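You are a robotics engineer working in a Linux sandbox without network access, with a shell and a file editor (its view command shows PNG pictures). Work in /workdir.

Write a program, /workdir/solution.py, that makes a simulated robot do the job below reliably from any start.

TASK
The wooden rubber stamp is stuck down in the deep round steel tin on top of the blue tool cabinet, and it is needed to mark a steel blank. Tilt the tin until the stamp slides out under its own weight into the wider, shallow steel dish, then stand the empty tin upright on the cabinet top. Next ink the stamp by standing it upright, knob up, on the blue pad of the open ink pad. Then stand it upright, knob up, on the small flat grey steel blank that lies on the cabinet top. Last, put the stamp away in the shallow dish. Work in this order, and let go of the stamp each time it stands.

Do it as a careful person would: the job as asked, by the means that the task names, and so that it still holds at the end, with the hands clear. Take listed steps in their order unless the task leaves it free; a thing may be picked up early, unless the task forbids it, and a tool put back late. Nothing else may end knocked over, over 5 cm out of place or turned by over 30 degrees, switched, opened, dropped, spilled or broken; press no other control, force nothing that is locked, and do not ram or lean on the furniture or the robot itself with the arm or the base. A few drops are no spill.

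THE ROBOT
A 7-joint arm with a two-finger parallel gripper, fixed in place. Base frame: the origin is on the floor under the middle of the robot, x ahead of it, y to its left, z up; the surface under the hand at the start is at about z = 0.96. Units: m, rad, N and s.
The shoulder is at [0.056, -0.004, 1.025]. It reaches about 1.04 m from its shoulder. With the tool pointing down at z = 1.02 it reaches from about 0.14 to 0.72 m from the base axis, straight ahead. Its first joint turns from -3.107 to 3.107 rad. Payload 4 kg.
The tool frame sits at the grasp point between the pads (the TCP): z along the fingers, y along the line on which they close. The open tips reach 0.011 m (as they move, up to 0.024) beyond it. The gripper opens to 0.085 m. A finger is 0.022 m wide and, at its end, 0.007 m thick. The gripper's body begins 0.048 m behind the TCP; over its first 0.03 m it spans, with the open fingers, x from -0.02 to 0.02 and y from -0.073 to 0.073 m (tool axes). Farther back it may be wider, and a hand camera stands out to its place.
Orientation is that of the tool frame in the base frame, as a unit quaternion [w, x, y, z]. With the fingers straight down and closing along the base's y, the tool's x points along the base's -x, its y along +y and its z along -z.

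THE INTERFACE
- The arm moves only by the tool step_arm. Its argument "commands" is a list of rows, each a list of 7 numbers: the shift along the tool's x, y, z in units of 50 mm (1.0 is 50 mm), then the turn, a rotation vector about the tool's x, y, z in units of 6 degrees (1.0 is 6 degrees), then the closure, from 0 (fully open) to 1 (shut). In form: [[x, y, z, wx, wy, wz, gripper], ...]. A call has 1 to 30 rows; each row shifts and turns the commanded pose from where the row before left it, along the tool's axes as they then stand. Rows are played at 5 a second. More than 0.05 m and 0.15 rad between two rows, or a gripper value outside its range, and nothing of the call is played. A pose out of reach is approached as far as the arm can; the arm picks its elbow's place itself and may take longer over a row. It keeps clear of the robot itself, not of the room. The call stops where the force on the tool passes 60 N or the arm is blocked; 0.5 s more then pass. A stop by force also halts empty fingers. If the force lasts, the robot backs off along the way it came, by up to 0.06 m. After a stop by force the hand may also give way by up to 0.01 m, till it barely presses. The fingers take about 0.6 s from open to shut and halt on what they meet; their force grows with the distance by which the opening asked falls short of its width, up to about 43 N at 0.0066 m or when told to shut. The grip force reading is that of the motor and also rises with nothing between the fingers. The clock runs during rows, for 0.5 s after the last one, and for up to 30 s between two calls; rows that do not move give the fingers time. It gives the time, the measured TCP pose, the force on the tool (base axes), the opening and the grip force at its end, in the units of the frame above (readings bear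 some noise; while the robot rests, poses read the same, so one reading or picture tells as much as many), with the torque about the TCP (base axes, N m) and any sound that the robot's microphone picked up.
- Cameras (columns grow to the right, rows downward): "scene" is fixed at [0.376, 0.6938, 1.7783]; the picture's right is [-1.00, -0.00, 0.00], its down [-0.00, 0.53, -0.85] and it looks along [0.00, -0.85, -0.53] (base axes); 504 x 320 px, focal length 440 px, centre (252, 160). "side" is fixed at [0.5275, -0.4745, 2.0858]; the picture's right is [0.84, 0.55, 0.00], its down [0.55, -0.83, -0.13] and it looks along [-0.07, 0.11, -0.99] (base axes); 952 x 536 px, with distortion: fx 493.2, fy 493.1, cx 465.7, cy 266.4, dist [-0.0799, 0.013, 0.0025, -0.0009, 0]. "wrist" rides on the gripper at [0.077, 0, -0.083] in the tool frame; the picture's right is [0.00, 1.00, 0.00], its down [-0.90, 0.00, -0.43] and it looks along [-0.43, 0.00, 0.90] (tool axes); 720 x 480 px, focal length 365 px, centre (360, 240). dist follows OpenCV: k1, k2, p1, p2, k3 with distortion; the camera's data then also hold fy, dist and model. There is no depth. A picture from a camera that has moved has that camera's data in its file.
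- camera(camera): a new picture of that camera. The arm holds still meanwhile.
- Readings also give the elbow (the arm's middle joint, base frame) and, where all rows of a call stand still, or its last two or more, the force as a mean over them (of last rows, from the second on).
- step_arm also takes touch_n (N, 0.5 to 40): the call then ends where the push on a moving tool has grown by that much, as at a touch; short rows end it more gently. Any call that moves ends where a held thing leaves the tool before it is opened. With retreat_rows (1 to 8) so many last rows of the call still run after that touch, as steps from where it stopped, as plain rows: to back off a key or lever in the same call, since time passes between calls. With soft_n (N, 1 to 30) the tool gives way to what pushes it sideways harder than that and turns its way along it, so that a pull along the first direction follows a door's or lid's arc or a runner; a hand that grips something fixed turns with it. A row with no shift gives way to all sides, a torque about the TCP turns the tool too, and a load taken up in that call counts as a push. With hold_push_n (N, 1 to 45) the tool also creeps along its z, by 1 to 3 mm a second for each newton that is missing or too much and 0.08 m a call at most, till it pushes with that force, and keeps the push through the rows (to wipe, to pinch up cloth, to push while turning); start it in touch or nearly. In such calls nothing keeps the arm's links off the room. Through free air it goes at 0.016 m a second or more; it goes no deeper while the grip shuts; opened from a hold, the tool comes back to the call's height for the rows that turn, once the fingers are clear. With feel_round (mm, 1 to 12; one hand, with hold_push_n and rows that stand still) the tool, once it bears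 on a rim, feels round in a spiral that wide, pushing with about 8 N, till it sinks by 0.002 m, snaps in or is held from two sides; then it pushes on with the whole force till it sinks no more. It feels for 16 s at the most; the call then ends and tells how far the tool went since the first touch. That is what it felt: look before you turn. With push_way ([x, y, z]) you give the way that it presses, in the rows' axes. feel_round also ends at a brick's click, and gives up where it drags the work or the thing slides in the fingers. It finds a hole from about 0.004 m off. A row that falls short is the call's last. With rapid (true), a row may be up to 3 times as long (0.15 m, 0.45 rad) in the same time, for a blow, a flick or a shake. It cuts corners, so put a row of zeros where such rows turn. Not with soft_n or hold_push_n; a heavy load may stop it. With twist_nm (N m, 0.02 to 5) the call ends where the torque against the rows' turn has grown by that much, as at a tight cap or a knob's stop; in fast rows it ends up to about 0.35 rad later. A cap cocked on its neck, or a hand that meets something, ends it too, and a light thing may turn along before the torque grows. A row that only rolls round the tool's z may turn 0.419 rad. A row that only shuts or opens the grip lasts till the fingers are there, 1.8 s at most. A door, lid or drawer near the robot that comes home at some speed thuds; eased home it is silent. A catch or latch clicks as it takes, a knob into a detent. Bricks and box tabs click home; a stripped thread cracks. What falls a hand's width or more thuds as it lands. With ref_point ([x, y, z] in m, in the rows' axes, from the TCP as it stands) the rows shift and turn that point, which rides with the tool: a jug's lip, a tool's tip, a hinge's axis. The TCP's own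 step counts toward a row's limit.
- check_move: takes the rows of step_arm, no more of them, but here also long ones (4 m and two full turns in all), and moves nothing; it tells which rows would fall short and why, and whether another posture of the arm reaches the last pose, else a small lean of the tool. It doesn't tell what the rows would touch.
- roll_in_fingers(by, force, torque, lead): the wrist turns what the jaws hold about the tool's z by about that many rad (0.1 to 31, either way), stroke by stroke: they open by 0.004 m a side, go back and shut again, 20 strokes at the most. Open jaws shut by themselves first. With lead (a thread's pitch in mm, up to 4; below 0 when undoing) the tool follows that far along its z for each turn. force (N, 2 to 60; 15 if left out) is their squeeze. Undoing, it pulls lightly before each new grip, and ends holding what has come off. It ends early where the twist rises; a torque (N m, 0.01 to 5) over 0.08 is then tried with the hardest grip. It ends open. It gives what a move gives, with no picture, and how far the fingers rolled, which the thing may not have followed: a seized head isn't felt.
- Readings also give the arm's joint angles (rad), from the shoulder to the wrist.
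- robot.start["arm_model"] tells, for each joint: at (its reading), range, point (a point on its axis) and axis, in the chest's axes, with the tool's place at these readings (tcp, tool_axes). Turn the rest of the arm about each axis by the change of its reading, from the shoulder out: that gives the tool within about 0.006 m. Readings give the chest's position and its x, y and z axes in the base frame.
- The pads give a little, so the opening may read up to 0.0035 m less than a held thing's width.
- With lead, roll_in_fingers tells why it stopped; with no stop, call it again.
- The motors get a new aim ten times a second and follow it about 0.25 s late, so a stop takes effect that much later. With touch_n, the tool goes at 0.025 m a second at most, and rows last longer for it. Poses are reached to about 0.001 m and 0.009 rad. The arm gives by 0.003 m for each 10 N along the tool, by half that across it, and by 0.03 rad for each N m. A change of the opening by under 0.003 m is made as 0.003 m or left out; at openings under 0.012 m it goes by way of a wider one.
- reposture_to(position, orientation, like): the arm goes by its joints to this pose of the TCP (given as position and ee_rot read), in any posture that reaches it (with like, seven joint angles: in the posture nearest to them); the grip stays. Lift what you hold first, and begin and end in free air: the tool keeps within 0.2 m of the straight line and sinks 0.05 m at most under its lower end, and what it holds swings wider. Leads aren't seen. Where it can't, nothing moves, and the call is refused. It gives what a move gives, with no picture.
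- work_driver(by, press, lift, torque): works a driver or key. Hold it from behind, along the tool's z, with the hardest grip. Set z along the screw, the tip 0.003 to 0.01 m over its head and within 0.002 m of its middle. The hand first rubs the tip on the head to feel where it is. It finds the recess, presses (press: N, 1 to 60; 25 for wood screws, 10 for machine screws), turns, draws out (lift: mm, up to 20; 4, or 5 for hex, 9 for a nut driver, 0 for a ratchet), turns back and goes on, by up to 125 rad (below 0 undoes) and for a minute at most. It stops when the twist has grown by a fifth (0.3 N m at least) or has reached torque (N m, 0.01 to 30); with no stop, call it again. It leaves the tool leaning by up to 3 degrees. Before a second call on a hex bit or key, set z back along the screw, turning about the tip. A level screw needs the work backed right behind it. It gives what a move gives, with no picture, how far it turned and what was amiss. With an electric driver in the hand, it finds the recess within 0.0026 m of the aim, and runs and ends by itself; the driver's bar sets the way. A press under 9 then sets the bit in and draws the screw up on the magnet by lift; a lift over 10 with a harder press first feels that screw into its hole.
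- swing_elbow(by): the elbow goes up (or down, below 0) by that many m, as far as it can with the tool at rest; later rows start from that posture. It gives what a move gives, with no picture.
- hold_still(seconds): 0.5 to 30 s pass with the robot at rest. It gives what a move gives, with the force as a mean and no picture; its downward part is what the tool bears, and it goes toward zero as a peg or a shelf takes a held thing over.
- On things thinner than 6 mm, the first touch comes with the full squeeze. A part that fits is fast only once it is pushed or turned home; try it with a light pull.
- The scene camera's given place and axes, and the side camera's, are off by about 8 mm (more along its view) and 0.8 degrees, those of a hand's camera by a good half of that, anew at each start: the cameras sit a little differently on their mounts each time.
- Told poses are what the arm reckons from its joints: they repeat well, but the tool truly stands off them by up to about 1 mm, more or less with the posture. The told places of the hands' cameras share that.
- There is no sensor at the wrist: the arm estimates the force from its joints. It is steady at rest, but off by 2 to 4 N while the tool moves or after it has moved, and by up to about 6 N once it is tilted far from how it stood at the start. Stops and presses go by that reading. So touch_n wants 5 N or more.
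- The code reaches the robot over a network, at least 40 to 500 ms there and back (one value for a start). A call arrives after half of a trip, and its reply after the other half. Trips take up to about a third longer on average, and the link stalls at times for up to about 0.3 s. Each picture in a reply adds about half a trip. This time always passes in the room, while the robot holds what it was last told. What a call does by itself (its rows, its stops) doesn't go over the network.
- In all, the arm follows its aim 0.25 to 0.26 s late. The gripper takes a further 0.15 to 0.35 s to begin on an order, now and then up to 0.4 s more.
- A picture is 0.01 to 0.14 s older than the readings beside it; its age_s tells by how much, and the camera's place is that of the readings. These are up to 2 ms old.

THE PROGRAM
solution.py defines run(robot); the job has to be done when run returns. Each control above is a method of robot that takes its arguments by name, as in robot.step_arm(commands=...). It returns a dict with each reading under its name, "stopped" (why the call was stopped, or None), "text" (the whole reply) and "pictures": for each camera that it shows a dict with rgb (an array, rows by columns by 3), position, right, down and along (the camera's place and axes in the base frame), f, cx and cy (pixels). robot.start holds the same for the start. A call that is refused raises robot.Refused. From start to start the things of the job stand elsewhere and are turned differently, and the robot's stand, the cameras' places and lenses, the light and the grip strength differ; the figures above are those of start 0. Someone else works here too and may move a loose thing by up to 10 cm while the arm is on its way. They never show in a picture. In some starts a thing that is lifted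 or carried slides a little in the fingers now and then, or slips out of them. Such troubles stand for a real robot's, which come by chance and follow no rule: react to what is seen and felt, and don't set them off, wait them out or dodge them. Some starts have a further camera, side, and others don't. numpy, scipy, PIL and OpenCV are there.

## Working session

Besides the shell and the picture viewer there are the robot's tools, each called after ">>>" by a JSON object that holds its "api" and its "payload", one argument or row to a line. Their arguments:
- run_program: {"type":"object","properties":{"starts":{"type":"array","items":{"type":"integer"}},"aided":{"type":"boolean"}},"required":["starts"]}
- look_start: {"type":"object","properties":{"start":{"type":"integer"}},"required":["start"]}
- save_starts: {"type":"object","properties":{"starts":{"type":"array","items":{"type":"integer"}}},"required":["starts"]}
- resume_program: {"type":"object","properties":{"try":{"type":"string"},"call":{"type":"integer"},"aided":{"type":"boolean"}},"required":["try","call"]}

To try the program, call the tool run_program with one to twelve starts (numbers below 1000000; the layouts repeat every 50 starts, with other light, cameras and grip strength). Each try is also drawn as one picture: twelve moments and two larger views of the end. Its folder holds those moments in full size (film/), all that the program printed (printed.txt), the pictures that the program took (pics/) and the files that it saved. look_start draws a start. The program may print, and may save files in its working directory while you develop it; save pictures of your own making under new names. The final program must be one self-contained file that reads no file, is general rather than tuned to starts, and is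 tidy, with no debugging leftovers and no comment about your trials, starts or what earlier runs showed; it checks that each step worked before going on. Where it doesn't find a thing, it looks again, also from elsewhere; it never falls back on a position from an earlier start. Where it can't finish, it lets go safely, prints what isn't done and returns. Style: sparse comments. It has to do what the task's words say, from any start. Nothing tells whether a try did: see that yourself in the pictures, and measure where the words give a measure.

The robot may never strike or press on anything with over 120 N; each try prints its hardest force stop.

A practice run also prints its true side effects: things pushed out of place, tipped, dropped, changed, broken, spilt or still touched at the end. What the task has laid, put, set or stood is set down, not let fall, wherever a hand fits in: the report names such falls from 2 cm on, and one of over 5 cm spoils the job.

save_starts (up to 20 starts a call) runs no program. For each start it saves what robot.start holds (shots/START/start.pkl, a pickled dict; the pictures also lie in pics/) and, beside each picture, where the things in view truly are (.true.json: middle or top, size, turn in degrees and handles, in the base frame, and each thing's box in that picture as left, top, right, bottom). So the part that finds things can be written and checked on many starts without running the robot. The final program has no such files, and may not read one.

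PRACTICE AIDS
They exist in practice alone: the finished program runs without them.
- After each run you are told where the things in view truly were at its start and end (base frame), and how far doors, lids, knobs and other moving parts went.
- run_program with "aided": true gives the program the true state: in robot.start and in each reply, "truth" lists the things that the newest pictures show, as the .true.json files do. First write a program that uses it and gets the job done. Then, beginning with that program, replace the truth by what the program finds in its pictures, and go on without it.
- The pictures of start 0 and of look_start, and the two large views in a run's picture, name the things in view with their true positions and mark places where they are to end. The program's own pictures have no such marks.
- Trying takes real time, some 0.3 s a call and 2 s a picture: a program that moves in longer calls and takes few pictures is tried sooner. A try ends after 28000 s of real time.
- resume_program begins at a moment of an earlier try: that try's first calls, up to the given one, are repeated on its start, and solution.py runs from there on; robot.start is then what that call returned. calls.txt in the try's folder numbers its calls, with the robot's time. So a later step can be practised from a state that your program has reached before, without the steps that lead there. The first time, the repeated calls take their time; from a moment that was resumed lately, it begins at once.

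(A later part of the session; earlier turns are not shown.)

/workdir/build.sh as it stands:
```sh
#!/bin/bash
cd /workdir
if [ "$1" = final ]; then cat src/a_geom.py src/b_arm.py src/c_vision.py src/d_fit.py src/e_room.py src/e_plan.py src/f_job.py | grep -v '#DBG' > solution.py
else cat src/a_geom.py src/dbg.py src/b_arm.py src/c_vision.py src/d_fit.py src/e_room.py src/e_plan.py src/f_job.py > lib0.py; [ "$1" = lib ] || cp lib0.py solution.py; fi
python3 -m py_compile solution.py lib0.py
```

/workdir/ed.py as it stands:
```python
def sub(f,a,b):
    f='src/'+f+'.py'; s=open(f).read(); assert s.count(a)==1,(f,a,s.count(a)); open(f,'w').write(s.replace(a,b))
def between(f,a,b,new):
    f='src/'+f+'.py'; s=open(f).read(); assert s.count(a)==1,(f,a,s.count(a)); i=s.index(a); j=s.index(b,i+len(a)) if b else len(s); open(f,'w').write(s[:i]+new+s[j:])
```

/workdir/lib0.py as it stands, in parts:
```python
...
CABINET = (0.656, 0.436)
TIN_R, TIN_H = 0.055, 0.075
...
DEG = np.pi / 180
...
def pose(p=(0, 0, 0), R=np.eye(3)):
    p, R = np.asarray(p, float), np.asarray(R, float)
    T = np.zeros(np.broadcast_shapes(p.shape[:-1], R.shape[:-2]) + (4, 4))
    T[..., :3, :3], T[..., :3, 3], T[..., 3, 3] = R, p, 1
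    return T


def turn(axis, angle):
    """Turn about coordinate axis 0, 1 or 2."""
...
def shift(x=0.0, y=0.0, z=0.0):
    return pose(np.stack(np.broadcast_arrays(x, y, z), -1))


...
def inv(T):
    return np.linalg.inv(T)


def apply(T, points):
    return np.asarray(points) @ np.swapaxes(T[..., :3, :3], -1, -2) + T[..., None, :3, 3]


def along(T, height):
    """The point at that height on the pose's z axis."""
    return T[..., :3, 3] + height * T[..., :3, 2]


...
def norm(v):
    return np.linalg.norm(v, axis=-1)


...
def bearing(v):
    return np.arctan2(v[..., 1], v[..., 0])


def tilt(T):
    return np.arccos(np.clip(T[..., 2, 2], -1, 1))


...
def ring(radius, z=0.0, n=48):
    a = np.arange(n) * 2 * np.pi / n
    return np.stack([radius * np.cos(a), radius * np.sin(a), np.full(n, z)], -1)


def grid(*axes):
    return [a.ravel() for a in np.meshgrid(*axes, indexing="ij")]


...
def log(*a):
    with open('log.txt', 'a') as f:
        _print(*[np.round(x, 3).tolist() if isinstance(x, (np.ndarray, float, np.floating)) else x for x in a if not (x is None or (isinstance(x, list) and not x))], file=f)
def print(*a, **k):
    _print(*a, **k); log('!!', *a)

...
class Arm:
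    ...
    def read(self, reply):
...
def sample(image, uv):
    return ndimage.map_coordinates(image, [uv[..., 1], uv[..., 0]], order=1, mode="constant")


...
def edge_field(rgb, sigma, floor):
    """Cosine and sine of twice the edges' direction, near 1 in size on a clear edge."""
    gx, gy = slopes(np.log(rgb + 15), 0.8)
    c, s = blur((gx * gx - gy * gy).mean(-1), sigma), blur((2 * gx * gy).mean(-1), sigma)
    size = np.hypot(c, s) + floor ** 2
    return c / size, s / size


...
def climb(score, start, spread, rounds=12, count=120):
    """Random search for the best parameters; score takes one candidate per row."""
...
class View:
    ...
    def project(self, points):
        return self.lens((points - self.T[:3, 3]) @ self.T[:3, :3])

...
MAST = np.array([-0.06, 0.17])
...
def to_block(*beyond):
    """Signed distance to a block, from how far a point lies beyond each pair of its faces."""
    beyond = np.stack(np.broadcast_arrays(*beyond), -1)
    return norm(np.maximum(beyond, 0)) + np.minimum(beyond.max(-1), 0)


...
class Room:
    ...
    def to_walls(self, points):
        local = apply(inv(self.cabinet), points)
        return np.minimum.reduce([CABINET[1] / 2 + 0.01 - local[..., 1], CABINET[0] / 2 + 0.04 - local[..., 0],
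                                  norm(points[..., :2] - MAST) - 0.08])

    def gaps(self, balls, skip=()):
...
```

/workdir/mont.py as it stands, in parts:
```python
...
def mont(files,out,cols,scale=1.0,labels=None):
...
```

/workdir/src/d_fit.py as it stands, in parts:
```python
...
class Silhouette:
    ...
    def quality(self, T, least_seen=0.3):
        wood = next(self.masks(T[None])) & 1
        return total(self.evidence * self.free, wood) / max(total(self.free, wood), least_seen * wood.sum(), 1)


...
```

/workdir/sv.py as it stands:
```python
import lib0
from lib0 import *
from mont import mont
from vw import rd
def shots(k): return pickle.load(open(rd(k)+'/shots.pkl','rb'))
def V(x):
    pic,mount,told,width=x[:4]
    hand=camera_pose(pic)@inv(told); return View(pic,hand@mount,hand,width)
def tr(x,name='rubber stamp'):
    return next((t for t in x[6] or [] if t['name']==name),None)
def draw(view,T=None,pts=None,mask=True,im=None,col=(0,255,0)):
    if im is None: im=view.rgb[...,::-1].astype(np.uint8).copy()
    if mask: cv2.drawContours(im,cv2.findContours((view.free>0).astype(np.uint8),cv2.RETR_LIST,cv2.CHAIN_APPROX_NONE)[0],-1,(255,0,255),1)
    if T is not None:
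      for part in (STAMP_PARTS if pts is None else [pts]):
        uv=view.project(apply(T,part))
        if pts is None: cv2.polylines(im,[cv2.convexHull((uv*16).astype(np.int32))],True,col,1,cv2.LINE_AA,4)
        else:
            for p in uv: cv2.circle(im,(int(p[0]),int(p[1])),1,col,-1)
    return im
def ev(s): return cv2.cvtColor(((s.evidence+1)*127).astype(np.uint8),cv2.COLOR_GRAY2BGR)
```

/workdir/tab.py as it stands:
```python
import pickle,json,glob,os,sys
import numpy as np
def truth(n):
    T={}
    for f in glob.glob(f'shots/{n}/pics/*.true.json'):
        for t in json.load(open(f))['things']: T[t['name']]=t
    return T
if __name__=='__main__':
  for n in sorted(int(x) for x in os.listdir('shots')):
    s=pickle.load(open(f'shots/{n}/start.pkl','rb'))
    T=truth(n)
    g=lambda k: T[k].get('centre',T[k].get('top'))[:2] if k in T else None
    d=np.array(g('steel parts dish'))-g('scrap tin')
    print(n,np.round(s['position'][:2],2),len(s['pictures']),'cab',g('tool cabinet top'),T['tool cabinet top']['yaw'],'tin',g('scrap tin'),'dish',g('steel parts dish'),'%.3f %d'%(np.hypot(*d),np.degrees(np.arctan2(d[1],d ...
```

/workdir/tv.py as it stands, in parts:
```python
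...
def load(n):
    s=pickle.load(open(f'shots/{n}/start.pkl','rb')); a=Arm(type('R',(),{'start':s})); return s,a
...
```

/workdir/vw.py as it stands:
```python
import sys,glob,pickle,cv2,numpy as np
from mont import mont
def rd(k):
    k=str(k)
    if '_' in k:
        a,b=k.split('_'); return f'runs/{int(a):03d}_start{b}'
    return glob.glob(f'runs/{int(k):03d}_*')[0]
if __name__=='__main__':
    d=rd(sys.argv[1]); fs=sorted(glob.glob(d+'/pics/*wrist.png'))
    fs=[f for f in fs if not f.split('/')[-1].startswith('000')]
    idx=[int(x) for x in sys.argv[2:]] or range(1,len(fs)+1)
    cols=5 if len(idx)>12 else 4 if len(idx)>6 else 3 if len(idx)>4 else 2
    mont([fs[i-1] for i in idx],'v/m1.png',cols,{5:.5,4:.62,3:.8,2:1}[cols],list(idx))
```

View /workdir/v/m1.png

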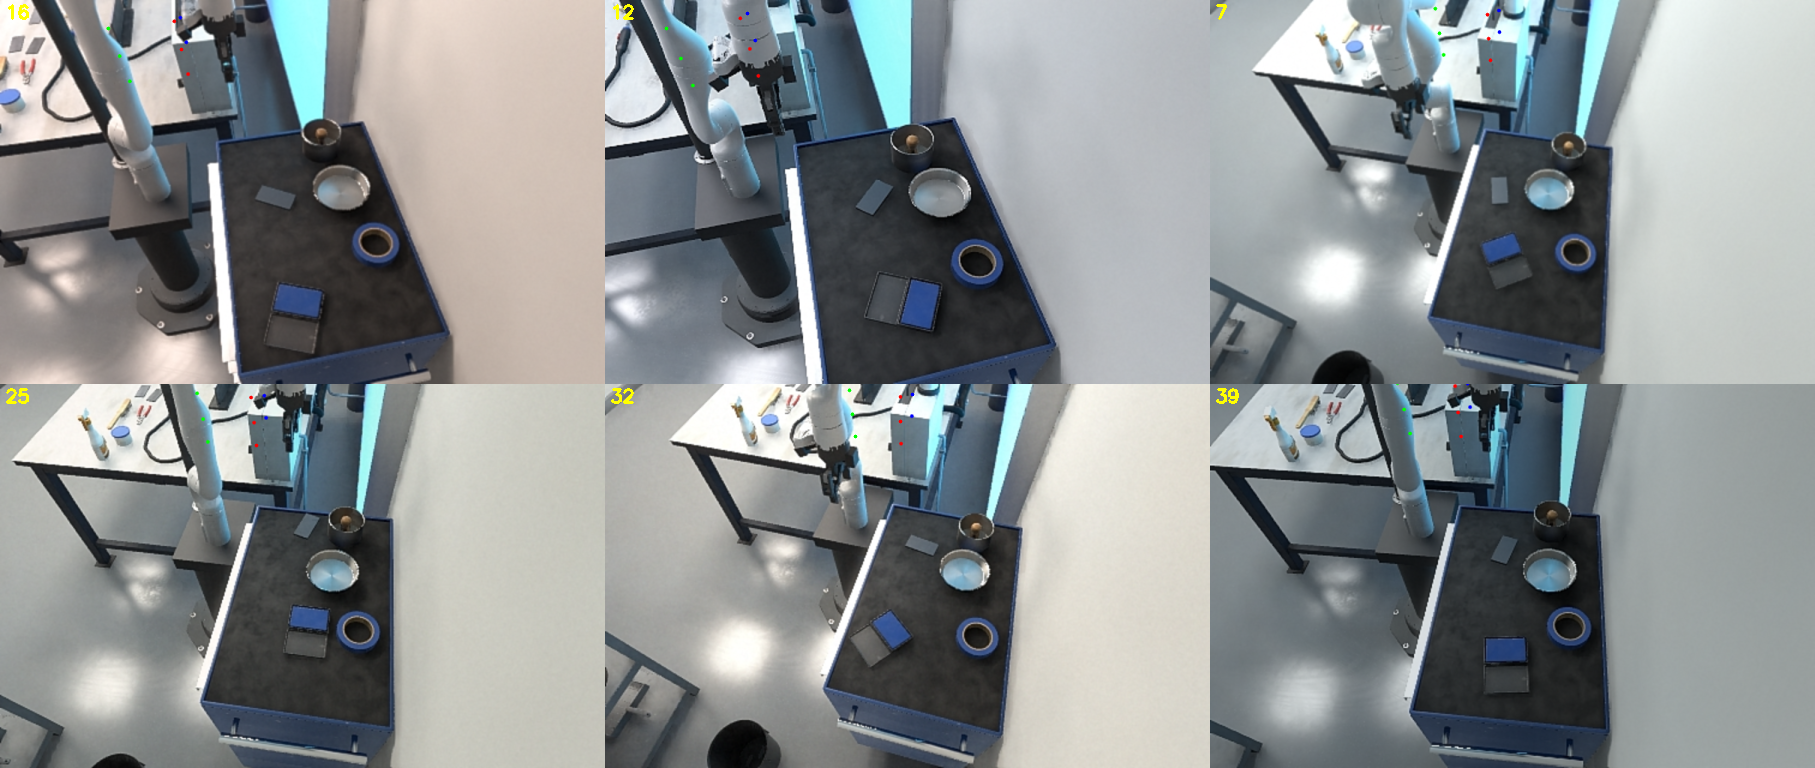

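```bash
cd /workdir; export OMP_NUM_THREADS=1 OPENBLAS_NUM_THREADS=1; cat > e1.py <<'E'
from ed import *
between('e_room','    def to_walls(self, points):','    def gaps(','''    def to_walls(self, points):
        """Distance to the walls, the window's frame, the workbench and the mast on the robot's stand."""
        x, y, _ = np.moveaxis(apply(inv(self.cabinet), points), -1, 0)
        left, right, back = x + CABINET[0] / 2, CABINET[0] / 2 - x, CABINET[1] / 2 - y
        return np.minimum.reduce([back + 0.01, right + 0.04, to_block(left + 0.14, back - 0.09), left + 0.39,
                                  norm(points[..., :2] - MAST) - 0.08])

''')
E
python3 e1.py; ./build.sh lib; cat tp.py | head -50; (time python3 tp.py > tp3.txt) 2>&1 | tail -3; tail -52 tp3.txt | cut -c1-200
cat > t38.py <<'E'
from sv import *
out=[]
for n,i in ((103,-1),(105,-1),(105,-2),(141,-3),(148,-2),(148,-3),(114,-1),(121,-1)):
    x=shots(f'17_{n}')[i]; v=V(x); t=tr(x,'scrap tin')
    if not t: continue
    uv=v.project(np.array(t['centre']))
    M=np.c_[np.eye(2)*3,-3*uv+240]
    cv2.imwrite(f'v/d{n}_{-i}.png',cv2.warpAffine(v.rgb[...,::-1].astype(np.uint8),M,(480,480),flags=cv2.INTER_CUBIC)); out.append(f'v/d{n}_{-i}.png')
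mont(out,'v/m1.png',4,1,[o[3:-4] for o in out])
E
python3 t38.py
```

```text
import sys
import lib0
from lib0 import *
from tab import truth
NM={'tape':'masking tape','pad':'ink pad','dish':'steel parts dish','tin':'scrap tin','blank':'short steel blank'}
L=[]
lib0.log=lambda *a:L.append(a)
def last():
    a=L[-1]; return f"[{a[2]}/{a[4]} c{a[6]:.2f} k{a[8]:.1f}]"
def world(n):
    s=pickle.load(open(f'shots/{n}/start.pkl','rb')); a=Arm(type('R',(),{'start':s})); Tr=truth(n)
    c=Tr['tool cabinet top']; cab=standing(*c['top'][:2],c['yaw']*DEG)
    room=Room(a.kin,cab)
    for k,v in NM.items():
        if v in Tr:
            t=Tr[v]; T=standing(*t['centre'][:2],t['yaw']*DEG)
            if k=='pad': T=T@shift(0,-0.036,0)
            room.things[k]=T
    view=View(s['pictures']['wrist'],None,a.T)
    return a,room,view
def go(a,path):
    a.q=a.kin.follow(a.q,list(path))[-1]; a.T=a.kin.chain(a.q)[0]
def untw(a,room):
    if a.T[2,3]<TOP+.19: go(a,[a.kin.drawn_in(raised(a.T,TOP+.19-a.T[2,3]),0)])
    q=plan_posture(room,a.q,hand_balls(OPEN),LOOKING_DOWN)
    if q is None: print('NOPOSTURE'); return
    a.q=q; a.T=a.kin.chain(q)[0]
def sim(n):
    t0=time.time()
    a,room,view=world(n); out=f'{n}:'
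    def look(p,r,d):
        way=plan_look(room,a,hand_balls(OPEN),view,LOOKING_DOWN,p,r,d); 
        if way is None: return ' LOOKFAIL'
        go(a,way); return ''
    untw(a,room)
    out+=look(room.cabinet[:3,3],0.24,0.48)
    out+=look(room.things['tin'][:3,3]+[0,0,.075],0.1,0.25)
    p=plan_pinch(room,a); out+=' pinch'+last()
    if p is None: return out+' FAIL'
    way,grasp=p; go(a,[*way,grasp,raised(grasp,.03)]); tin=room.things.pop('tin'); held=inv(grasp)@tin
    p=plan_pour(room,a,held,STEEPEST); out+=' pour'+last()
    if p is None: return out+' FAIL'
    way,path=p; go(a,[*way,*path]); end=path[-1]@held; pd=bearing(end[:3,2])
    lip=[apply(P@held,ring(TIN_R,TIN_H))[:,2].min()-TOP for P in path[[-6,-1]]]
    out+=f' lip{lip[0]*1000:.0f},{lip[1]*1000:.0f} dir{wrap(pd-bearing(room.things["dish"][:3,3]))/DEG:.0f}'
    go(a,raised(path[::-1],.03))
    p=plan_set_down(room,a,'tin',held,PINCH_OPENING,*tin_goals(room,tin[:3,3])); out+=' set'+last()
    if p is None: return out+' FAIL'
    go(a,[*p[0],p[1],raised(p[1],.06)]); room.things['tin']=p[1]@held; out+=' d%.0f'%(1000*norm((p[1]@held-tin)[:3,3]))
    d=room.things['dish'][:3,3]; rng=np.random.default_rng(n)
real	0m56.009s
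user	1m47.133s
sys	0m2.162s
0: pinch[170/1 c0.35 k0.1] pour[83/1 c0.35 k0.1] lip29,42 dir88 set[352/1 c0.47 k0.2] d10 | p0[30/1 c0.27 k3.6] 21>75 | b0[855/1 c0.26 k0.4] 22>22 | d0[1218/1 c0.47 k0.2] 15>15 q3=-0.61 1s
1: pinch[190/1 c0.28 k0.2] pour[97/1 c0.30 k0.1] lip29,42 dir-121 set[386/1 c0.48 k0.7] d21 | p0[91/1 c0.41 k2.5] 38>52 | b0[669/1 c0.37 k0.3] 15>15 | d0[1387/1 c0.52 k0.1] 15>15 q3=-0.04 1s
2: pinch[185/1 c0.35 k0.1] pour[91/1 c0.35 k0.1] lip29,42 dir80 set[382/1 c0.42 k0.4] d45 | p0[129/4 c0.17 k2.2] 15>75 | b0[1094/1 c0.46 k0.4] 8>8 | d0[1470/1 c0.26 k0.2] 15>15 q3=0.14 2s
3: pinch[174/1 c0.28 k0.2] pour[90/1 c0.28 k0.1] lip29,42 dir-127 set[338/1 c0.40 k0.7] d55 | p0[90/1 c0.31 k2.3] 38>52 | b0[412/4 c0.26 k0.2] 22>22 | d0[1189/6 c0.13 k0.2] 8>7 q3=-0.17 3s
4: pinch[186/1 c0.33 k0.2] pour[90/1 c0.35 k0.1] lip29,42 dir77 set[399/1 c0.41 k0.6] d15 | p0[102/1 c0.26 k2.1] 22>68 | b0[1433/7 c0.31 k0.3] 8>8 | d0[1467/24 c0.02 k0.2] 15>15 q3=-0.42 5s
5: pinch[165/1 c0.35 k0.1] pour[79/1 c0.35 k0.1] lip29,42 dir84 set[347/1 c0.48 k0.2] d17 | p2[252/1 c0.26 k2.2] 21>21 VIA2dish | p0[174/1 c0.38 k1.7] 30>60 | b0[1377/1 c0.50 k0.3] 0>0 | d0[1148/1 c0.
6: pinch[168/1 c0.35 k0.2] pour[81/1 c0.35 k0.1] lip29,42 dir71 set[379/1 c0.37 k0.4] d30 | p0[124/1 c0.26 k2.1] 30>60 | b0[1275/1 c0.29 k0.3] 0>0 | d0[1460/1 c0.23 k0.1] 0>0 q3=0.22 1s
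7: pinch[188/1 c0.35 k0.2] pour[96/1 c0.35 k0.0] lip29,42 dir-89 set[321/1 c0.49 k1.0] d28 | p0[178/2 c0.21 k2.3] 30>60 | b0[899/1 c0.39 k0.4] 15>15 | d0[1469/1 c0.28 k0.1] 15>15 q3=-0.25 2s
8: pinch[49/1 c0.30 k0.3] pour[31/1 c0.32 k0.1] lip29,42 dir109 set[381/1 c0.40 k0.2] d10 | p2[1217/1 c0.44 k1.8] 17>17 VIA2dish | p0[223/1 c0.42 k1.7] 30>60 | b0[785/1 c0.36 k0.3] 15>15 | d0[1175/1 c
9: pinch[190/1 c0.35 k0.1] pour[93/1 c0.35 k0.1] lip29,42 dir75 set[365/1 c0.49 k0.2] d22 | p0[84/3 c0.18 k2.3] 22>67 | b0[635/1 c0.37 k0.3] 15>15 | d0[1357/1 c0.38 k0.2] 15>15 q3=-0.08 2s
10: pinch[70/1 c0.35 k0.2] pour[29/1 c0.35 k0.1] lip29,42 dir-84 set[379/1 c0.46 k0.8] d30 | p0[166/1 c0.39 k1.9] 30>60 | b0[1406/1 c0.50 k0.3] 0>0 | d0[1082/1 c0.32 k0.2] 8>8 q3=0.34 1s
11: pinch[74/1 c0.34 k0.2] pour[42/1 c0.34 k0.1] lip29,42 dir100 set[400/1 c0.40 k0.4] d25 | p0[163/1 c0.43 k1.9] 38>52 | b0[1223/12 c0.04 k0.3] 0>0 | d0[1111/9 c0.10 k0.2] 22>22 q3=-0.41 5s
12: pinch[88/1 c0.34 k0.2] pour[47/1 c0.34 k0.1] lip29,42 dir100 set[389/1 c0.40 k0.6] d18 | p0[220/1 c0.45 k1.8] 22>68 | b0[348/1 c0.50 k0.4] 30>30 | d0[1104/1 c0.44 k0.2] 15>15 q3=0.06 1s
13: pinch[163/1 c0.35 k0.1] pour[79/1 c0.35 k0.1] lip29,42 dir87 set[361/1 c0.49 k0.4] d36 | p2[990/1 c0.33 k2.8] 15>15 VIA2None | p0[483/1 c0.29 k1.4] 45>45 | b0[1381/1 c0.28 k0.1] 15>15 | d0[1149/8 
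14: pinch[72/1 c0.25 k0.3] pour[47/1 c0.31 k0.1] lip29,42 dir109 set[356/1 c0.47 k0.4] d30 | p0[4/5 c0.12 k5.7] 15>90 | b0[1299/4 c0.19 k0.4] 8>8 | d0[1072/22 c0.15 k0.3] 23>22 q3=-0.83 5s
15: pinch[154/1 c0.34 k0.2] pour[73/1 c0.35 k0.1] lip29,42 dir93 set[363/1 c0.49 k0.4] d33 | p0[105/1 c0.44 k2.0] 30>60 | b0[607/1 c0.35 k0.4] 15>15 | d0[1236/1 c0.51 k0.3] 22>22 q3=-0.54 1s
16: pinch[177/1 c0.35 k0.2] pour[87/1 c0.35 k0.1] lip29,42 dir87 set[405/1 c0.45 k0.7] d15 | p0[116/1 c0.43 k2.0] 22>68 | b0[512/1 c0.49 k0.2] 22>22 | d0[1126/1 c0.29 k0.2] 8>7 q3=-0.58 1s
17: pinch[70/1 c0.35 k0.2] pour[32/1 c0.35 k0.1] lip29,42 dir-80 set[387/1 c0.44 k0.7] d13 | p0[72/1 c0.25 k3.1] 27>67 | b0[1116/1 c0.33 k0.3] 15>15 | d0[1373/1 c0.28 k0.2] 15>15 q3=-0.56 2s
18: pinch[188/1 c0.32 k0.3] pour[91/1 c0.34 k0.1] lip29,42 dir67 set[351/1 c0.46 k0.6] d57 | p0[56/1 c0.27 k3.1] 8>82 | b0[405/1 c0.34 k0.4] 30>30 | d0[1478/1 c0.37 k0.2] 0>0 q3=0.11 1s
19: pinch[163/1 c0.35 k0.2] pour[79/1 c0.35 k0.1] lip29,42 dir93 set[390/1 c0.48 k0.6] d60 | p0[130/1 c0.48 k1.8] 30>60 | b0[544/7 c0.14 k0.4] 30>30 | d0[1301/9 c0.09 k0.2] 30>30 q3=1.01 5s
20: pinch[181/1 c0.35 k0.2] pour[88/1 c0.35 k0.1] lip29,42 dir85 set[379/1 c0.43 k0.3] d23 | p0[240/1 c0.34 k1.8] 22>68 | b0[1397/1 c0.34 k0.2] 15>15 | d0[1389/1 c0.38 k0.2] 0>0 q3=-0.30 2s
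21: pinch[179/3 c0.18 k0.4] pour[92/3 c0.18 k0.1] lip29,42 dir-114 set[363/1 c0.38 k0.5] d23 | p0[35/1 c0.26 k3.5] 21>75 | b0[690/1 c0.30 k0.2] 22>22 | d0[1129/1 c0.24 k0.2] 15>15 q3=0.05 3s
22: pinch[177/1 c0.35 k0.2] pour[92/1 c0.35 k0.0] lip29,42 dir-92 set[285/1 c0.41 k2.6] d220 | p0[39/1 c0.47 k2.9] 30>60 | b0[1234/1 c0.50 k0.4] 15>15 | d0[1446/1 c0.52 k0.1] 15>15 q3=-0.11 1s
23: pinch[47/1 c0.31 k0.3] pour[31/1 c0.33 k0.1] lip29,42 dir105 set[359/1 c0.51 k0.3] d27 | p0[199/1 c0.40 k1.9] 30>60 | b0[1465/1 c0.44 k0.2] 0>0 | d0[1213/11 c0.05 k0.3] 15>15 q3=-0.48 2s
24: pinch[179/1 c0.34 k0.2] pour[87/1 c0.35 k0.1] lip29,42 dir87 set[385/4 c0.29 k1.3] d50 | p0[147/5 c0.14 k2.0] 30>60 | b0[828/4 c0.17 k0.4] 22>22 | d0[1468/1 c0.20 k0.2] 0>0 q3=-0.34 4s
25: pinch[183/1 c0.34 k0.2] pour[88/1 c0.35 k0.1] lip29,42 dir75 set[384/1 c0.41 k0.7] d13 | p0[59/6 c0.14 k2.4] 22>68 | b0[1135/1 c0.30 k0.4] 8>8 | d0[1465/1 c0.52 k0.2] 0>0 q3=-0.59 2s
26: pinch[18/1 c0.28 k0.4] pour[15/1 c0.28 k0.3] lip29,42 dir124 set[378/1 c0.39 k0.3] d11 | p2[246/14 c0.01 k2.8] 15>15 VIA2None | p0[366/1 c0.34 k1.3] 37>52 | b0[1143/1 c0.47 k0.3] 15>15 | d0[1223/1
27: pinch[184/1 c0.35 k0.1] pour[90/1 c0.35 k0.1] lip29,42 dir84 set[394/1 c0.42 k0.4] d4 | p0[161/1 c0.46 k1.9] 30>60 | b0[856/6 c0.13 k0.2] 15>15 | d0[1446/5 c0.28 k0.2] 8>8 q3=-0.65 2s
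28: pinch[142/1 c0.35 k0.2] pour[69/1 c0.35 k0.1] lip29,42 dir95 set[412/1 c0.52 k0.7] d27 | p0[118/1 c0.40 k1.9] 30>60 | b0[645/1 c0.42 k0.3] 15>15 | d0[1258/1 c0.24 k0.2] 15>15 q3=-0.39 1s
29: pinch[186/1 c0.32 k0.2] pour[96/1 c0.35 k0.0] lip29,42 dir-96 set[357/1 c0.46 k0.2] d13 | p0[238/1 c0.43 k1.6] 30>60 | b0[453/1 c0.51 k0.5] 30>30 | d0[1460/1 c0.52 k0.1] 0>0 q3=-0.17 1s
30: pinch[174/1 c0.34 k0.2] pour[85/1 c0.35 k0.1] lip29,42 dir92 set[393/1 c0.41 k0.3] d27 | p0[186/1 c0.47 k1.7] 30>60 | b0[884/1 c0.49 k0.3] 15>15 | d0[1371/1 c0.47 k0.2] 15>15 q3=-0.62 1s
31: pinch[182/1 c0.35 k0.2] pour[95/1 c0.35 k0.1] lip29,42 dir-85 set[365/1 c0.50 k0.5] d38 | p0[111/1 c0.25 k2.3] 22>68 | b0[1400/2 c0.31 k0.2] 8>8 | d0[1453/11 c0.06 k0.1] 0>0 q3=0.07 3s
32: pinch[182/1 c0.35 k0.2] pour[93/1 c0.35 k0.0] lip29,42 dir-90 set[299/1 c0.48 k0.9] d10 | p0[85/2 c0.33 k2.8] 27>67 | b0[835/1 c0.44 k0.2] 15>15 | d0[1430/1 c0.24 k0.2] 0>0 q3=0.76 1s
33: pinch[178/1 c0.35 k0.1] pour[87/1 c0.35 k0.1] lip29,42 dir84 set[374/1 c0.47 k0.6] d53 | p0[49/1 c0.22 k3.8] 27>68 | b0[1242/1 c0.40 k0.3] 0>0 | d0[1112/1 c0.41 k0.1] 8>8 q3=0.06 2s
34: pinch[151/2 c0.25 k0.1] pour[76/1 c0.35 k0.1] lip29,42 dir67 set[382/1 c0.41 k0.3] d16 | p0[78/5 c0.15 k2.5] 22>67 | b0[1313/1 c0.44 k0.2] 0>0 | d0[1500/1 c0.44 k0.2] 0>0 q3=-0.07 3s
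35: pinch[154/1 c0.34 k0.2] pour[79/1 c0.35 k0.0] lip29,42 dir-87 set[323/1 c0.37 k0.5] d7 | p0[260/3 c0.32 k1.9] 22>68 | b0[1394/1 c0.38 k0.2] 15>15 | d0[1489/1 c0.33 k0.1] 15>15 q3=0.38 2s
36: pinch[185/1 c0.35 k0.2] pour[89/1 c0.35 k0.1] lip29,42 dir71 set[331/1 c0.45 k0.6] d61 | p0[150/1 c0.20 k2.0] 22>68 | b0[501/1 c0.41 k0.5] 22>22 | d0[1473/1 c0.40 k0.3] 0>0 q3=-0.31 1s
37: pinch[186/1 c0.35 k0.1] pour[90/1 c0.35 k0.0] lip29,42 dir74 set[334/1 c0.52 k0.5] d50 | p0[10/8 c0.11 k4.6] 21>75 | b0[344/2 c0.34 k0.5] 30>30 | d0[1353/1 c0.43 k0.2] 8>8 q3=-0.28 3s
38: pinch[154/3 c0.23 k0.3] pour[77/1 c0.35 k0.1] lip29,42 dir63 set[372/1 c0.44 k0.3] d28 | p0[253/1 c0.41 k1.7] 22>68 | b0[1241/1 c0.43 k0.3] 0>0 | d0[1497/1 c0.52 k0.1] 15>15 q3=0.05 2s
39: pinch[177/1 c0.34 k0.1] pour[86/1 c0.35 k0.1] lip29,42 dir93 set[334/1 c0.44 k0.9] d25 | p0[141/1 c0.42 k1.9] 22>68 | b0[513/1 c0.41 k0.5] 22>22 | d0[1386/1 c0.40 k0.2] 8>8 q3=-0.73 1s
40: pinch[149/1 c0.32 k0.2] pour[72/1 c0.34 k0.1] lip29,42 dir99 set[360/1 c0.48 k0.4] d35 | p0[16/3 c0.18 k4.5] 17>82 | b0[702/1 c0.24 k0.4] 15>15 | d0[1142/3 c0.18 k0.2] 15>15 q3=0.10 2s
41: pinch[124/1 c0.31 k0.2] pour[63/1 c0.31 k0.1] lip29,42 dir68 set[335/1 c0.31 k0.1] d6 | p0[81/1 c0.21 k2.9] 38>52 | b0[1350/1 c0.25 k0.3] 0>0 | d0[1500/1 c0.22 k0.2] 15>15 q3=0.25 2s
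42: pinch[44/1 c0.33 k0.2] pour[28/1 c0.33 k0.1] lip29,42 dir108 set[395/1 c0.37 k0.5] d14 | p0[20/1 c0.32 k4.0] 17>82 | b0[817/1 c0.48 k0.4] 15>15 | d0[1123/1 c0.31 k0.2] 22>22 q3=-0.51 1s
43: pinch[187/1 c0.35 k0.2] pour[91/1 c0.35 k0.1] lip29,42 dir77 set[394/1 c0.42 k0.4] d12 | p0[190/1 c0.30 k1.9] 22>67 | b0[619/1 c0.39 k0.4] 22>22 | d0[1473/1 c0.30 k0.1] 0>0 q3=0.00 1s
44: pinch[163/1 c0.34 k0.1] pour[79/1 c0.35 k0.1] lip29,42 dir93 set[358/1 c0.48 k0.5] d31 | p0[88/5 c0.15 k2.7] 30>60 | b0[800/1 c0.50 k0.3] 15>15 | d0[1230/1 c0.24 k0.2] 15>15 q3=-0.37 2s
45: pinch[163/1 c0.35 k0.1] pour[79/1 c0.35 k0.1] lip29,42 dir86 set[343/1 c0.50 k0.2] d20 | p1[224/4 c0.16 k3.6] 17>82 VIA1dish | p0[278/1 c0.49 k0.4] 38>38 | b0[157/2 c0.32 k0.4] 38>38 | d0[1221/1 c
46: pinch[185/1 c0.35 k0.2] pour[90/1 c0.35 k0.1] lip29,42 dir78 set[412/1 c0.37 k0.8] d12 | p0[152/1 c0.31 k2.0] 30>60 | b0[869/1 c0.50 k0.4] 15>15 | d0[1465/1 c0.22 k0.1] 0>0 q3=-0.21 1s
47: pinch[181/1 c0.35 k0.2] pour[93/1 c0.35 k0.1] lip29,42 dir-96 set[341/1 c0.54 k0.4] d7 | p0[173/5 c0.16 k2.4] 22>67 | b0[813/1 c0.43 k0.3] 15>15 | d0[1059/1 c0.22 k0.1] 15>15 q3=-0.08 2s
48: pinch[204/1 c0.35 k0.2] pour[102/1 c0.35 k0.1] lip29,42 dir68 set[255/1 c0.54 k0.9] d65 | p0[258/1 c0.48 k1.7] 22>68 | b0[1184/1 c0.32 k0.3] 15>15 | d0[1480/7 c0.11 k0.2] 0>0 q3=-0.34 2s
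49: pinch[15/1 c0.30 k0.6] pour[9/1 c0.30 k0.4] lip29,42 dir121 set[378/1 c0.42 k0.5] d29 | p0[207/1 c0.45 k1.8] 22>67 | b0[1344/1 c0.45 k0.2] 15>15 | d0[1102/1 c0.38 k0.2] 22>22 q3=0.04 1s
```

View /workdir/v/m1.png

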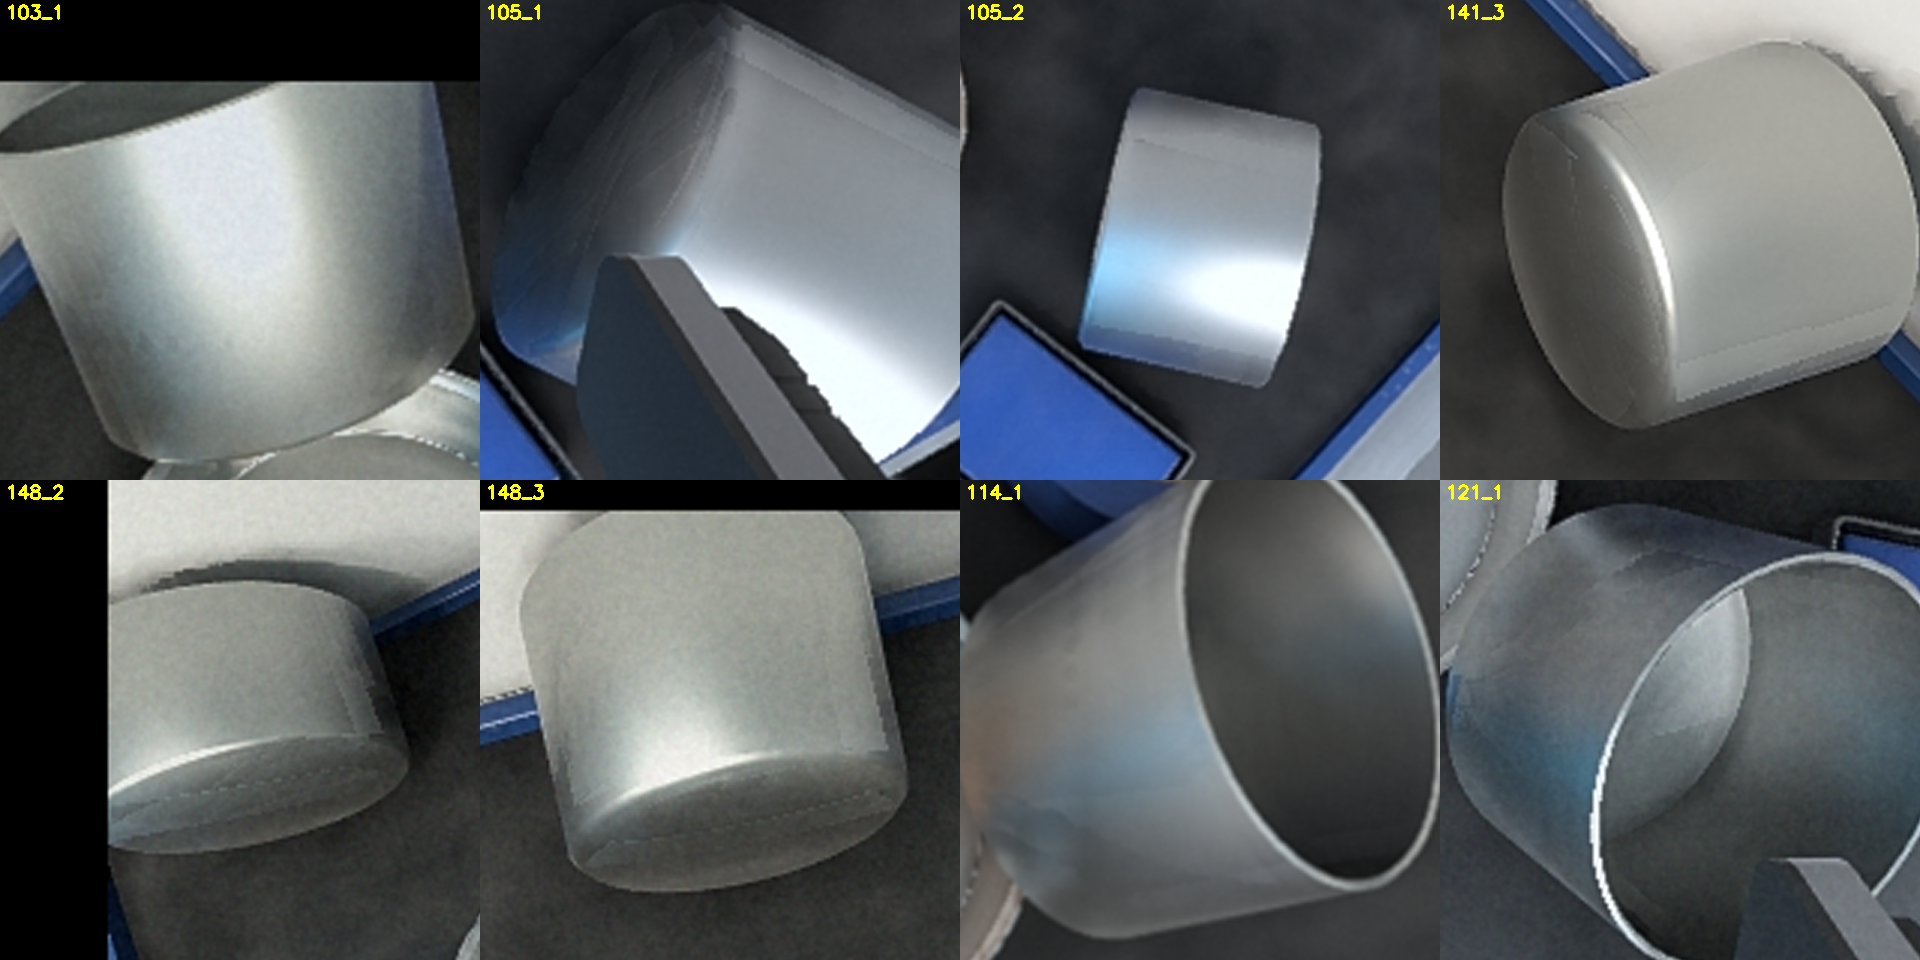

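```bash
cd /workdir; export OMP_NUM_THREADS=1 OPENBLAS_NUM_THREADS=1; cat > e1.py <<'E'
from ed import *
s=open('src/d_fit.py').read()
s+='''

def tin_contours(view, poses, n):
    """The tin's rim, foot, floor and two sides as lines in the picture, and which of their points are not hidden."""
    eye = (inv(poses) @ view.T[:, 3])[:, :3]
    out, up = np.maximum(norm(eye[:, None, :2]), 1e-3), eye[:, 2:]
    facing = poses @ turn(2, bearing(eye) + np.pi)
    rim, foot, floor = ring(TIN_R - 0.001, TIN_H, n), ring(TIN_R - 0.001, 0.001, n), ring(TIN_R - 0.004, 0.004, n)
    front = -rim[:, 0] * out > TIN_R ** 2
    share = (TIN_H - 0.004) / np.maximum(up - 0.004, 1e-3)
    inside = np.hypot(floor[:, 0] - share * (out + floor[:, 0]), (1 - share) * floor[:, 1]) < TIN_R - 0.003
    lines = [(facing, rim, front | (up > TIN_H)), (facing, foot, front | (up < 0)), (facing, floor, inside & (share < 1))]
    side = np.linspace([-TIN_R, 0, 0.008], [-TIN_R, 0, TIN_H - 0.005], n // 5)
    for sign in (-1, 1):
        lines.append((facing @ turn(2, sign * np.arccos(np.minimum(TIN_R / out[:, 0], 1))), side, out > TIN_R + 0.03))
    return [(view.project(apply(T, points)), shown) for T, points, shown in lines]


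def tin_scorer(views, sigma, n):
    """A function that tells how well the pictures' edges follow the tin's contours at each pose."""
    fields = [edge_field(view.rgb, sigma, 0.03) for view in views]

    def score(poses):
        agreed = seen = 0
        for view, (c, s) in zip(views, fields):
            for uv, shown in tin_contours(view, poses, n):
                twice, free = 2 * bearing(np.gradient(uv, axis=-2)), sample(view.free, uv) * shown
                agreed -= (free * (sample(c, uv) * np.cos(twice) + sample(s, uv) * np.sin(twice))).sum(-1)
                seen += free.sum(-1)
        return agreed / np.maximum(seen, 2.5 * n)
    return score


def likely_tins(views, cabinet):
    """The few poses, of all in which the tin could rest on the cabinet, that suit the pictures best."""
    x, y = grid(np.arange(-0.29, 0.291, 0.012), np.arange(-0.18, 0.181, 0.012))
    turns = np.concatenate([turn(2, np.arange(n) * 2 * np.pi / n) @ turn(1, k * 15 * DEG)
                            for k, n in enumerate((1, 6, 12, 16, 20, 24, 24, 24))])
    heights = TIN_R * np.sin(tilt(turns)) + TIN_H / 2 * np.abs(turns[:, 2, 2]) + 0.003
    poses = cabinet @ shift(x, y, heights[:, None]) @ turns[:, None] @ shift(0, 0, -TIN_H / 2)
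    values = np.array(list(map(tin_scorer(views, 4.0, 16), poses))).ravel()
    poses, best = poses.reshape(-1, 4, 4), []
    for _ in range(12):
        best.append(poses[values.argmax()])
        values[np.maximum(*(norm(along(poses - best[-1], z)) for z in (0, TIN_H))) < 0.025] = -1
    return best


def fit_fallen_tin(views, guesses):
    """The tin's pose that suits the pictures best, starting from the guesses, and its quality."""
    spread = np.array([0.005, 0.005, 0.005, 0.1, 0.1])
    for sigma, scale, keep in ((3.0, 1.0, 4), (1.3, 0.35, 1)):
        score, results = tin_scorer(views, sigma, 40), []
        for guess in guesses:
            def poses(X):
                about = turn(0, X[:, 3]) @ turn(1, X[:, 4])
                return pose(X[:, :3]) @ guess @ shift(0, 0, TIN_H / 2) @ about @ shift(0, 0, -TIN_H / 2)

            best, value = climb(lambda X: score(poses(X)), np.zeros(5), scale * spread)
            results.append((value, poses(best[None])[0]))
        results.sort(key=lambda r: -r[0])
        guesses = [T for _, T in results[:keep]]
    log('  fallen tin', *[(round(v, 2), along(T, TIN_H / 2).round(3).tolist(), round(tilt(T) / DEG), round(bearing(T[:3, 2]) / DEG)) for v, T in results])  #DBG
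    return guesses[0], results[0][0]
'''
open('src/d_fit.py','w').write(s)
E
python3 e1.py; ./build.sh lib; cat > t39.py <<'E'
from sv import *
import glob,sys
from multiprocessing import Pool
def one(n):
    L=[]; lib0.log=lambda *a:L.append(a)
    S=shots('17_'+n); cab,things=pickle.load(open(f'runs/017_start{n}/room.pkl','rb'))
    views=[V(x) for x in S[-3:]]
    t=tr(S[-1],'scrap tin') or tr(S[-2],'scrap tin') or tr(S[-3],'scrap tin')
    t0=time.time(); g=likely_tins(views,cab); t1=time.time()
    T,q=fit_fallen_tin(views,g)
    out=[]
    for k,v in enumerate(views):
        im=v.rgb[...,::-1].astype(np.uint8).copy()
        for uv,sh in tin_contours(v,T[None],40):
            for p,s in zip(uv[0],np.broadcast_to(sh,uv.shape[:2])[0]):
                if s: cv2.circle(im,(int(p[0]+.5),int(p[1]+.5)),1,(0,255,0),-1)
        uv=v.project(np.array(t['centre'])); M=np.c_[np.eye(2)*1.3,-1.3*uv+130]
        out.append(cv2.warpAffine(im,M,(260,260)))
    cv2.imwrite(f'v/d{n}.png',np.hstack(out))
    return f"{n} true {t['centre']} {t['tilt']} coarse rank {[int(norm(along(x,TIN_H/2)-t['centre'])*1000) for x in g]} t {t1-t0:.1f} {time.time()-t1:.1f}\n    {[tuple(float(y) if np.isscalar(y) else y for y in x) for x in L[-1][1:]]}"
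ns='100 101 103 105 108 114 121 126 134 141 148'.split()
with Pool(2) as p:
    for r in p.imap(one,ns): print(r)
mont([f'v/d{n}.png' for n in ns],'v/m1.png',2,1,ns)
E
python3 t39.py
```

```text
100 true [0.384, -0.53, 1.013] 8 coarse rank [10, 224, 14, 209, 7, 18, 7, 240, 225, 221, 137, 194] t 10.9 1.9
    [(0.82, [0.384, -0.532, 1.014], 8.0, 95.0), (0.82, [0.384, -0.532, 1.014], 8.0, 95.0), (0.82, [0.384, -0.532, 1.014], 8.0, 95.0), (0.82, [0.384, -0.532, 1.014], 8.0, 95.0)]
101 true [0.496, -0.315, 1.021] 36 coarse rank [194, 194, 212, 187, 177, 4, 223, 193, 211, 211, 203, 186] t 8.2 1.6
    [(0.87, [0.658, -0.454, 0.964], 27.0, 113.0), (0.87, [0.658, -0.454, 0.964], 27.0, 113.0), (0.87, [0.657, -0.454, 0.964], 27.0, 113.0), (0.87, [0.657, -0.453, 0.967], 28.0, 113.0)]
103 true [0.682, -0.413, 1.023] 49 coarse rank [148, 140, 5, 116, 148, 116, 129, 163, 121, 122, 158, 155] t 6.0 1.7
    [(0.79, [0.67, -0.579, 0.96], 52.0, 139.0), (0.78, [0.663, -0.577, 0.95], 30.0, 124.0), (0.76, [0.661, -0.572, 0.962], 28.0, 127.0), (0.76, [0.661, -0.572, 0.962], 28.0, 127.0)]
105 true [0.406, -0.521, 1.015] 90 coarse rank [256, 242, 171, 245, 233, 187, 256, 177, 228, 177, 182, 177] t 8.8 1.9
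    [(0.95, [0.67, -0.604, 0.96], 141.0, -42.0), (0.82, [0.665, -0.598, 0.964], 27.0, 140.0), (0.82, [0.665, -0.599, 0.964], 27.0, 140.0), (0.82, [0.668, -0.604, 0.975], 51.0, 135.0)]
108 true [0.498, -0.494, 0.997] 0 coarse rank [4, 19, 26, 125, 113, 112, 19, 144, 27, 136, 162, 144] t 9.5 1.9
    [(0.83, [0.5, -0.493, 0.999], 1.0, 140.0), (0.83, [0.5, -0.493, 0.998], 1.0, 140.0), (0.83, [0.5, -0.493, 0.998], 1.0, 140.0), (0.64, [0.503, -0.506, 0.994], 22.0, 102.0)]
114 true [0.542, -0.597, 1.02] 34 coarse rank [4, 121, 121, 124, 320, 62, 121, 119, 131, 119, 320, 121] t 8.3 1.9
    [(0.86, [0.543, -0.596, 1.021], 33.0, -105.0), (0.62, [0.542, -0.634, 1.059], 50.0, -90.0), (0.54, [0.582, -0.476, 1.002], 46.0, 164.0), (0.54, [0.582, -0.476, 1.002], 46.0, 164.0)]
121 true [0.656, 0.053, 1.016] 26 coarse rank [166, 8, 172, 188, 150, 183, 177, 198, 198, 198, 161, 145] t 10.2 2.0
    [(0.87, [0.656, 0.052, 1.017], 26.0, -100.0), (0.69, [0.837, 0.101, 0.968], 20.0, 169.0), (0.67, [0.821, 0.104, 0.995], 15.0, 157.0), (0.67, [0.821, 0.104, 0.994], 15.0, 157.0)]
126 true [0.535, -0.464, 1.022] 40 coarse rank [126, 7, 124, 142, 107, 116, 227, 99, 142, 144, 112, 212] t 8.3 1.7
    [(0.83, [0.535, -0.463, 1.022], 40.0, -145.0), (0.6, [0.61, -0.571, 0.989], 18.0, 127.0), (0.6, [0.608, -0.57, 0.995], 20.0, 131.0), (0.59, [0.621, -0.581, 0.972], 12.0, 117.0)]
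134 true [0.29, -0.343, 1.019] 32 coarse rank [4, 309, 325, 295, 178, 178, 321, 336, 127, 301, 304, 137] t 9.0 1.8
    [(0.87, [0.289, -0.345, 1.017], 33.0, -153.0), (0.83, [0.612, -0.451, 0.963], 36.0, 129.0), (0.82, [0.627, -0.454, 0.947], 40.0, 150.0), (0.78, [0.615, -0.442, 0.969], 37.0, 156.0)]
141 true [0.7, 0.137, 1.014] 90 coarse rank [261, 7, 7, 247, 253, 238, 272, 259, 248, 262, 221, 271] t 9.0 2.0
    [(0.72, [0.662, -0.128, 0.962], 26.0, 125.0), (0.7, [0.658, -0.126, 0.978], 20.0, 131.0), (0.68, [0.658, -0.124, 0.987], 12.0, 121.0), (0.68, [0.658, -0.124, 0.987], 12.0, 121.0)]
148 true [0.5, -0.573, 1.015] 90 coarse rank [285, 276, 208, 203, 208, 309, 300, 213, 214, 214, 208, 219] t 8.5 2.1
    [(0.72, [0.258, -0.75, 0.99], 10.0, 82.0), (0.72, [0.257, -0.75, 0.99], 10.0, 82.0), (0.72, [0.257, -0.75, 0.99], 10.0, 82.0), (0.72, [0.257, -0.75, 0.99], 10.0, 82.0)]
```

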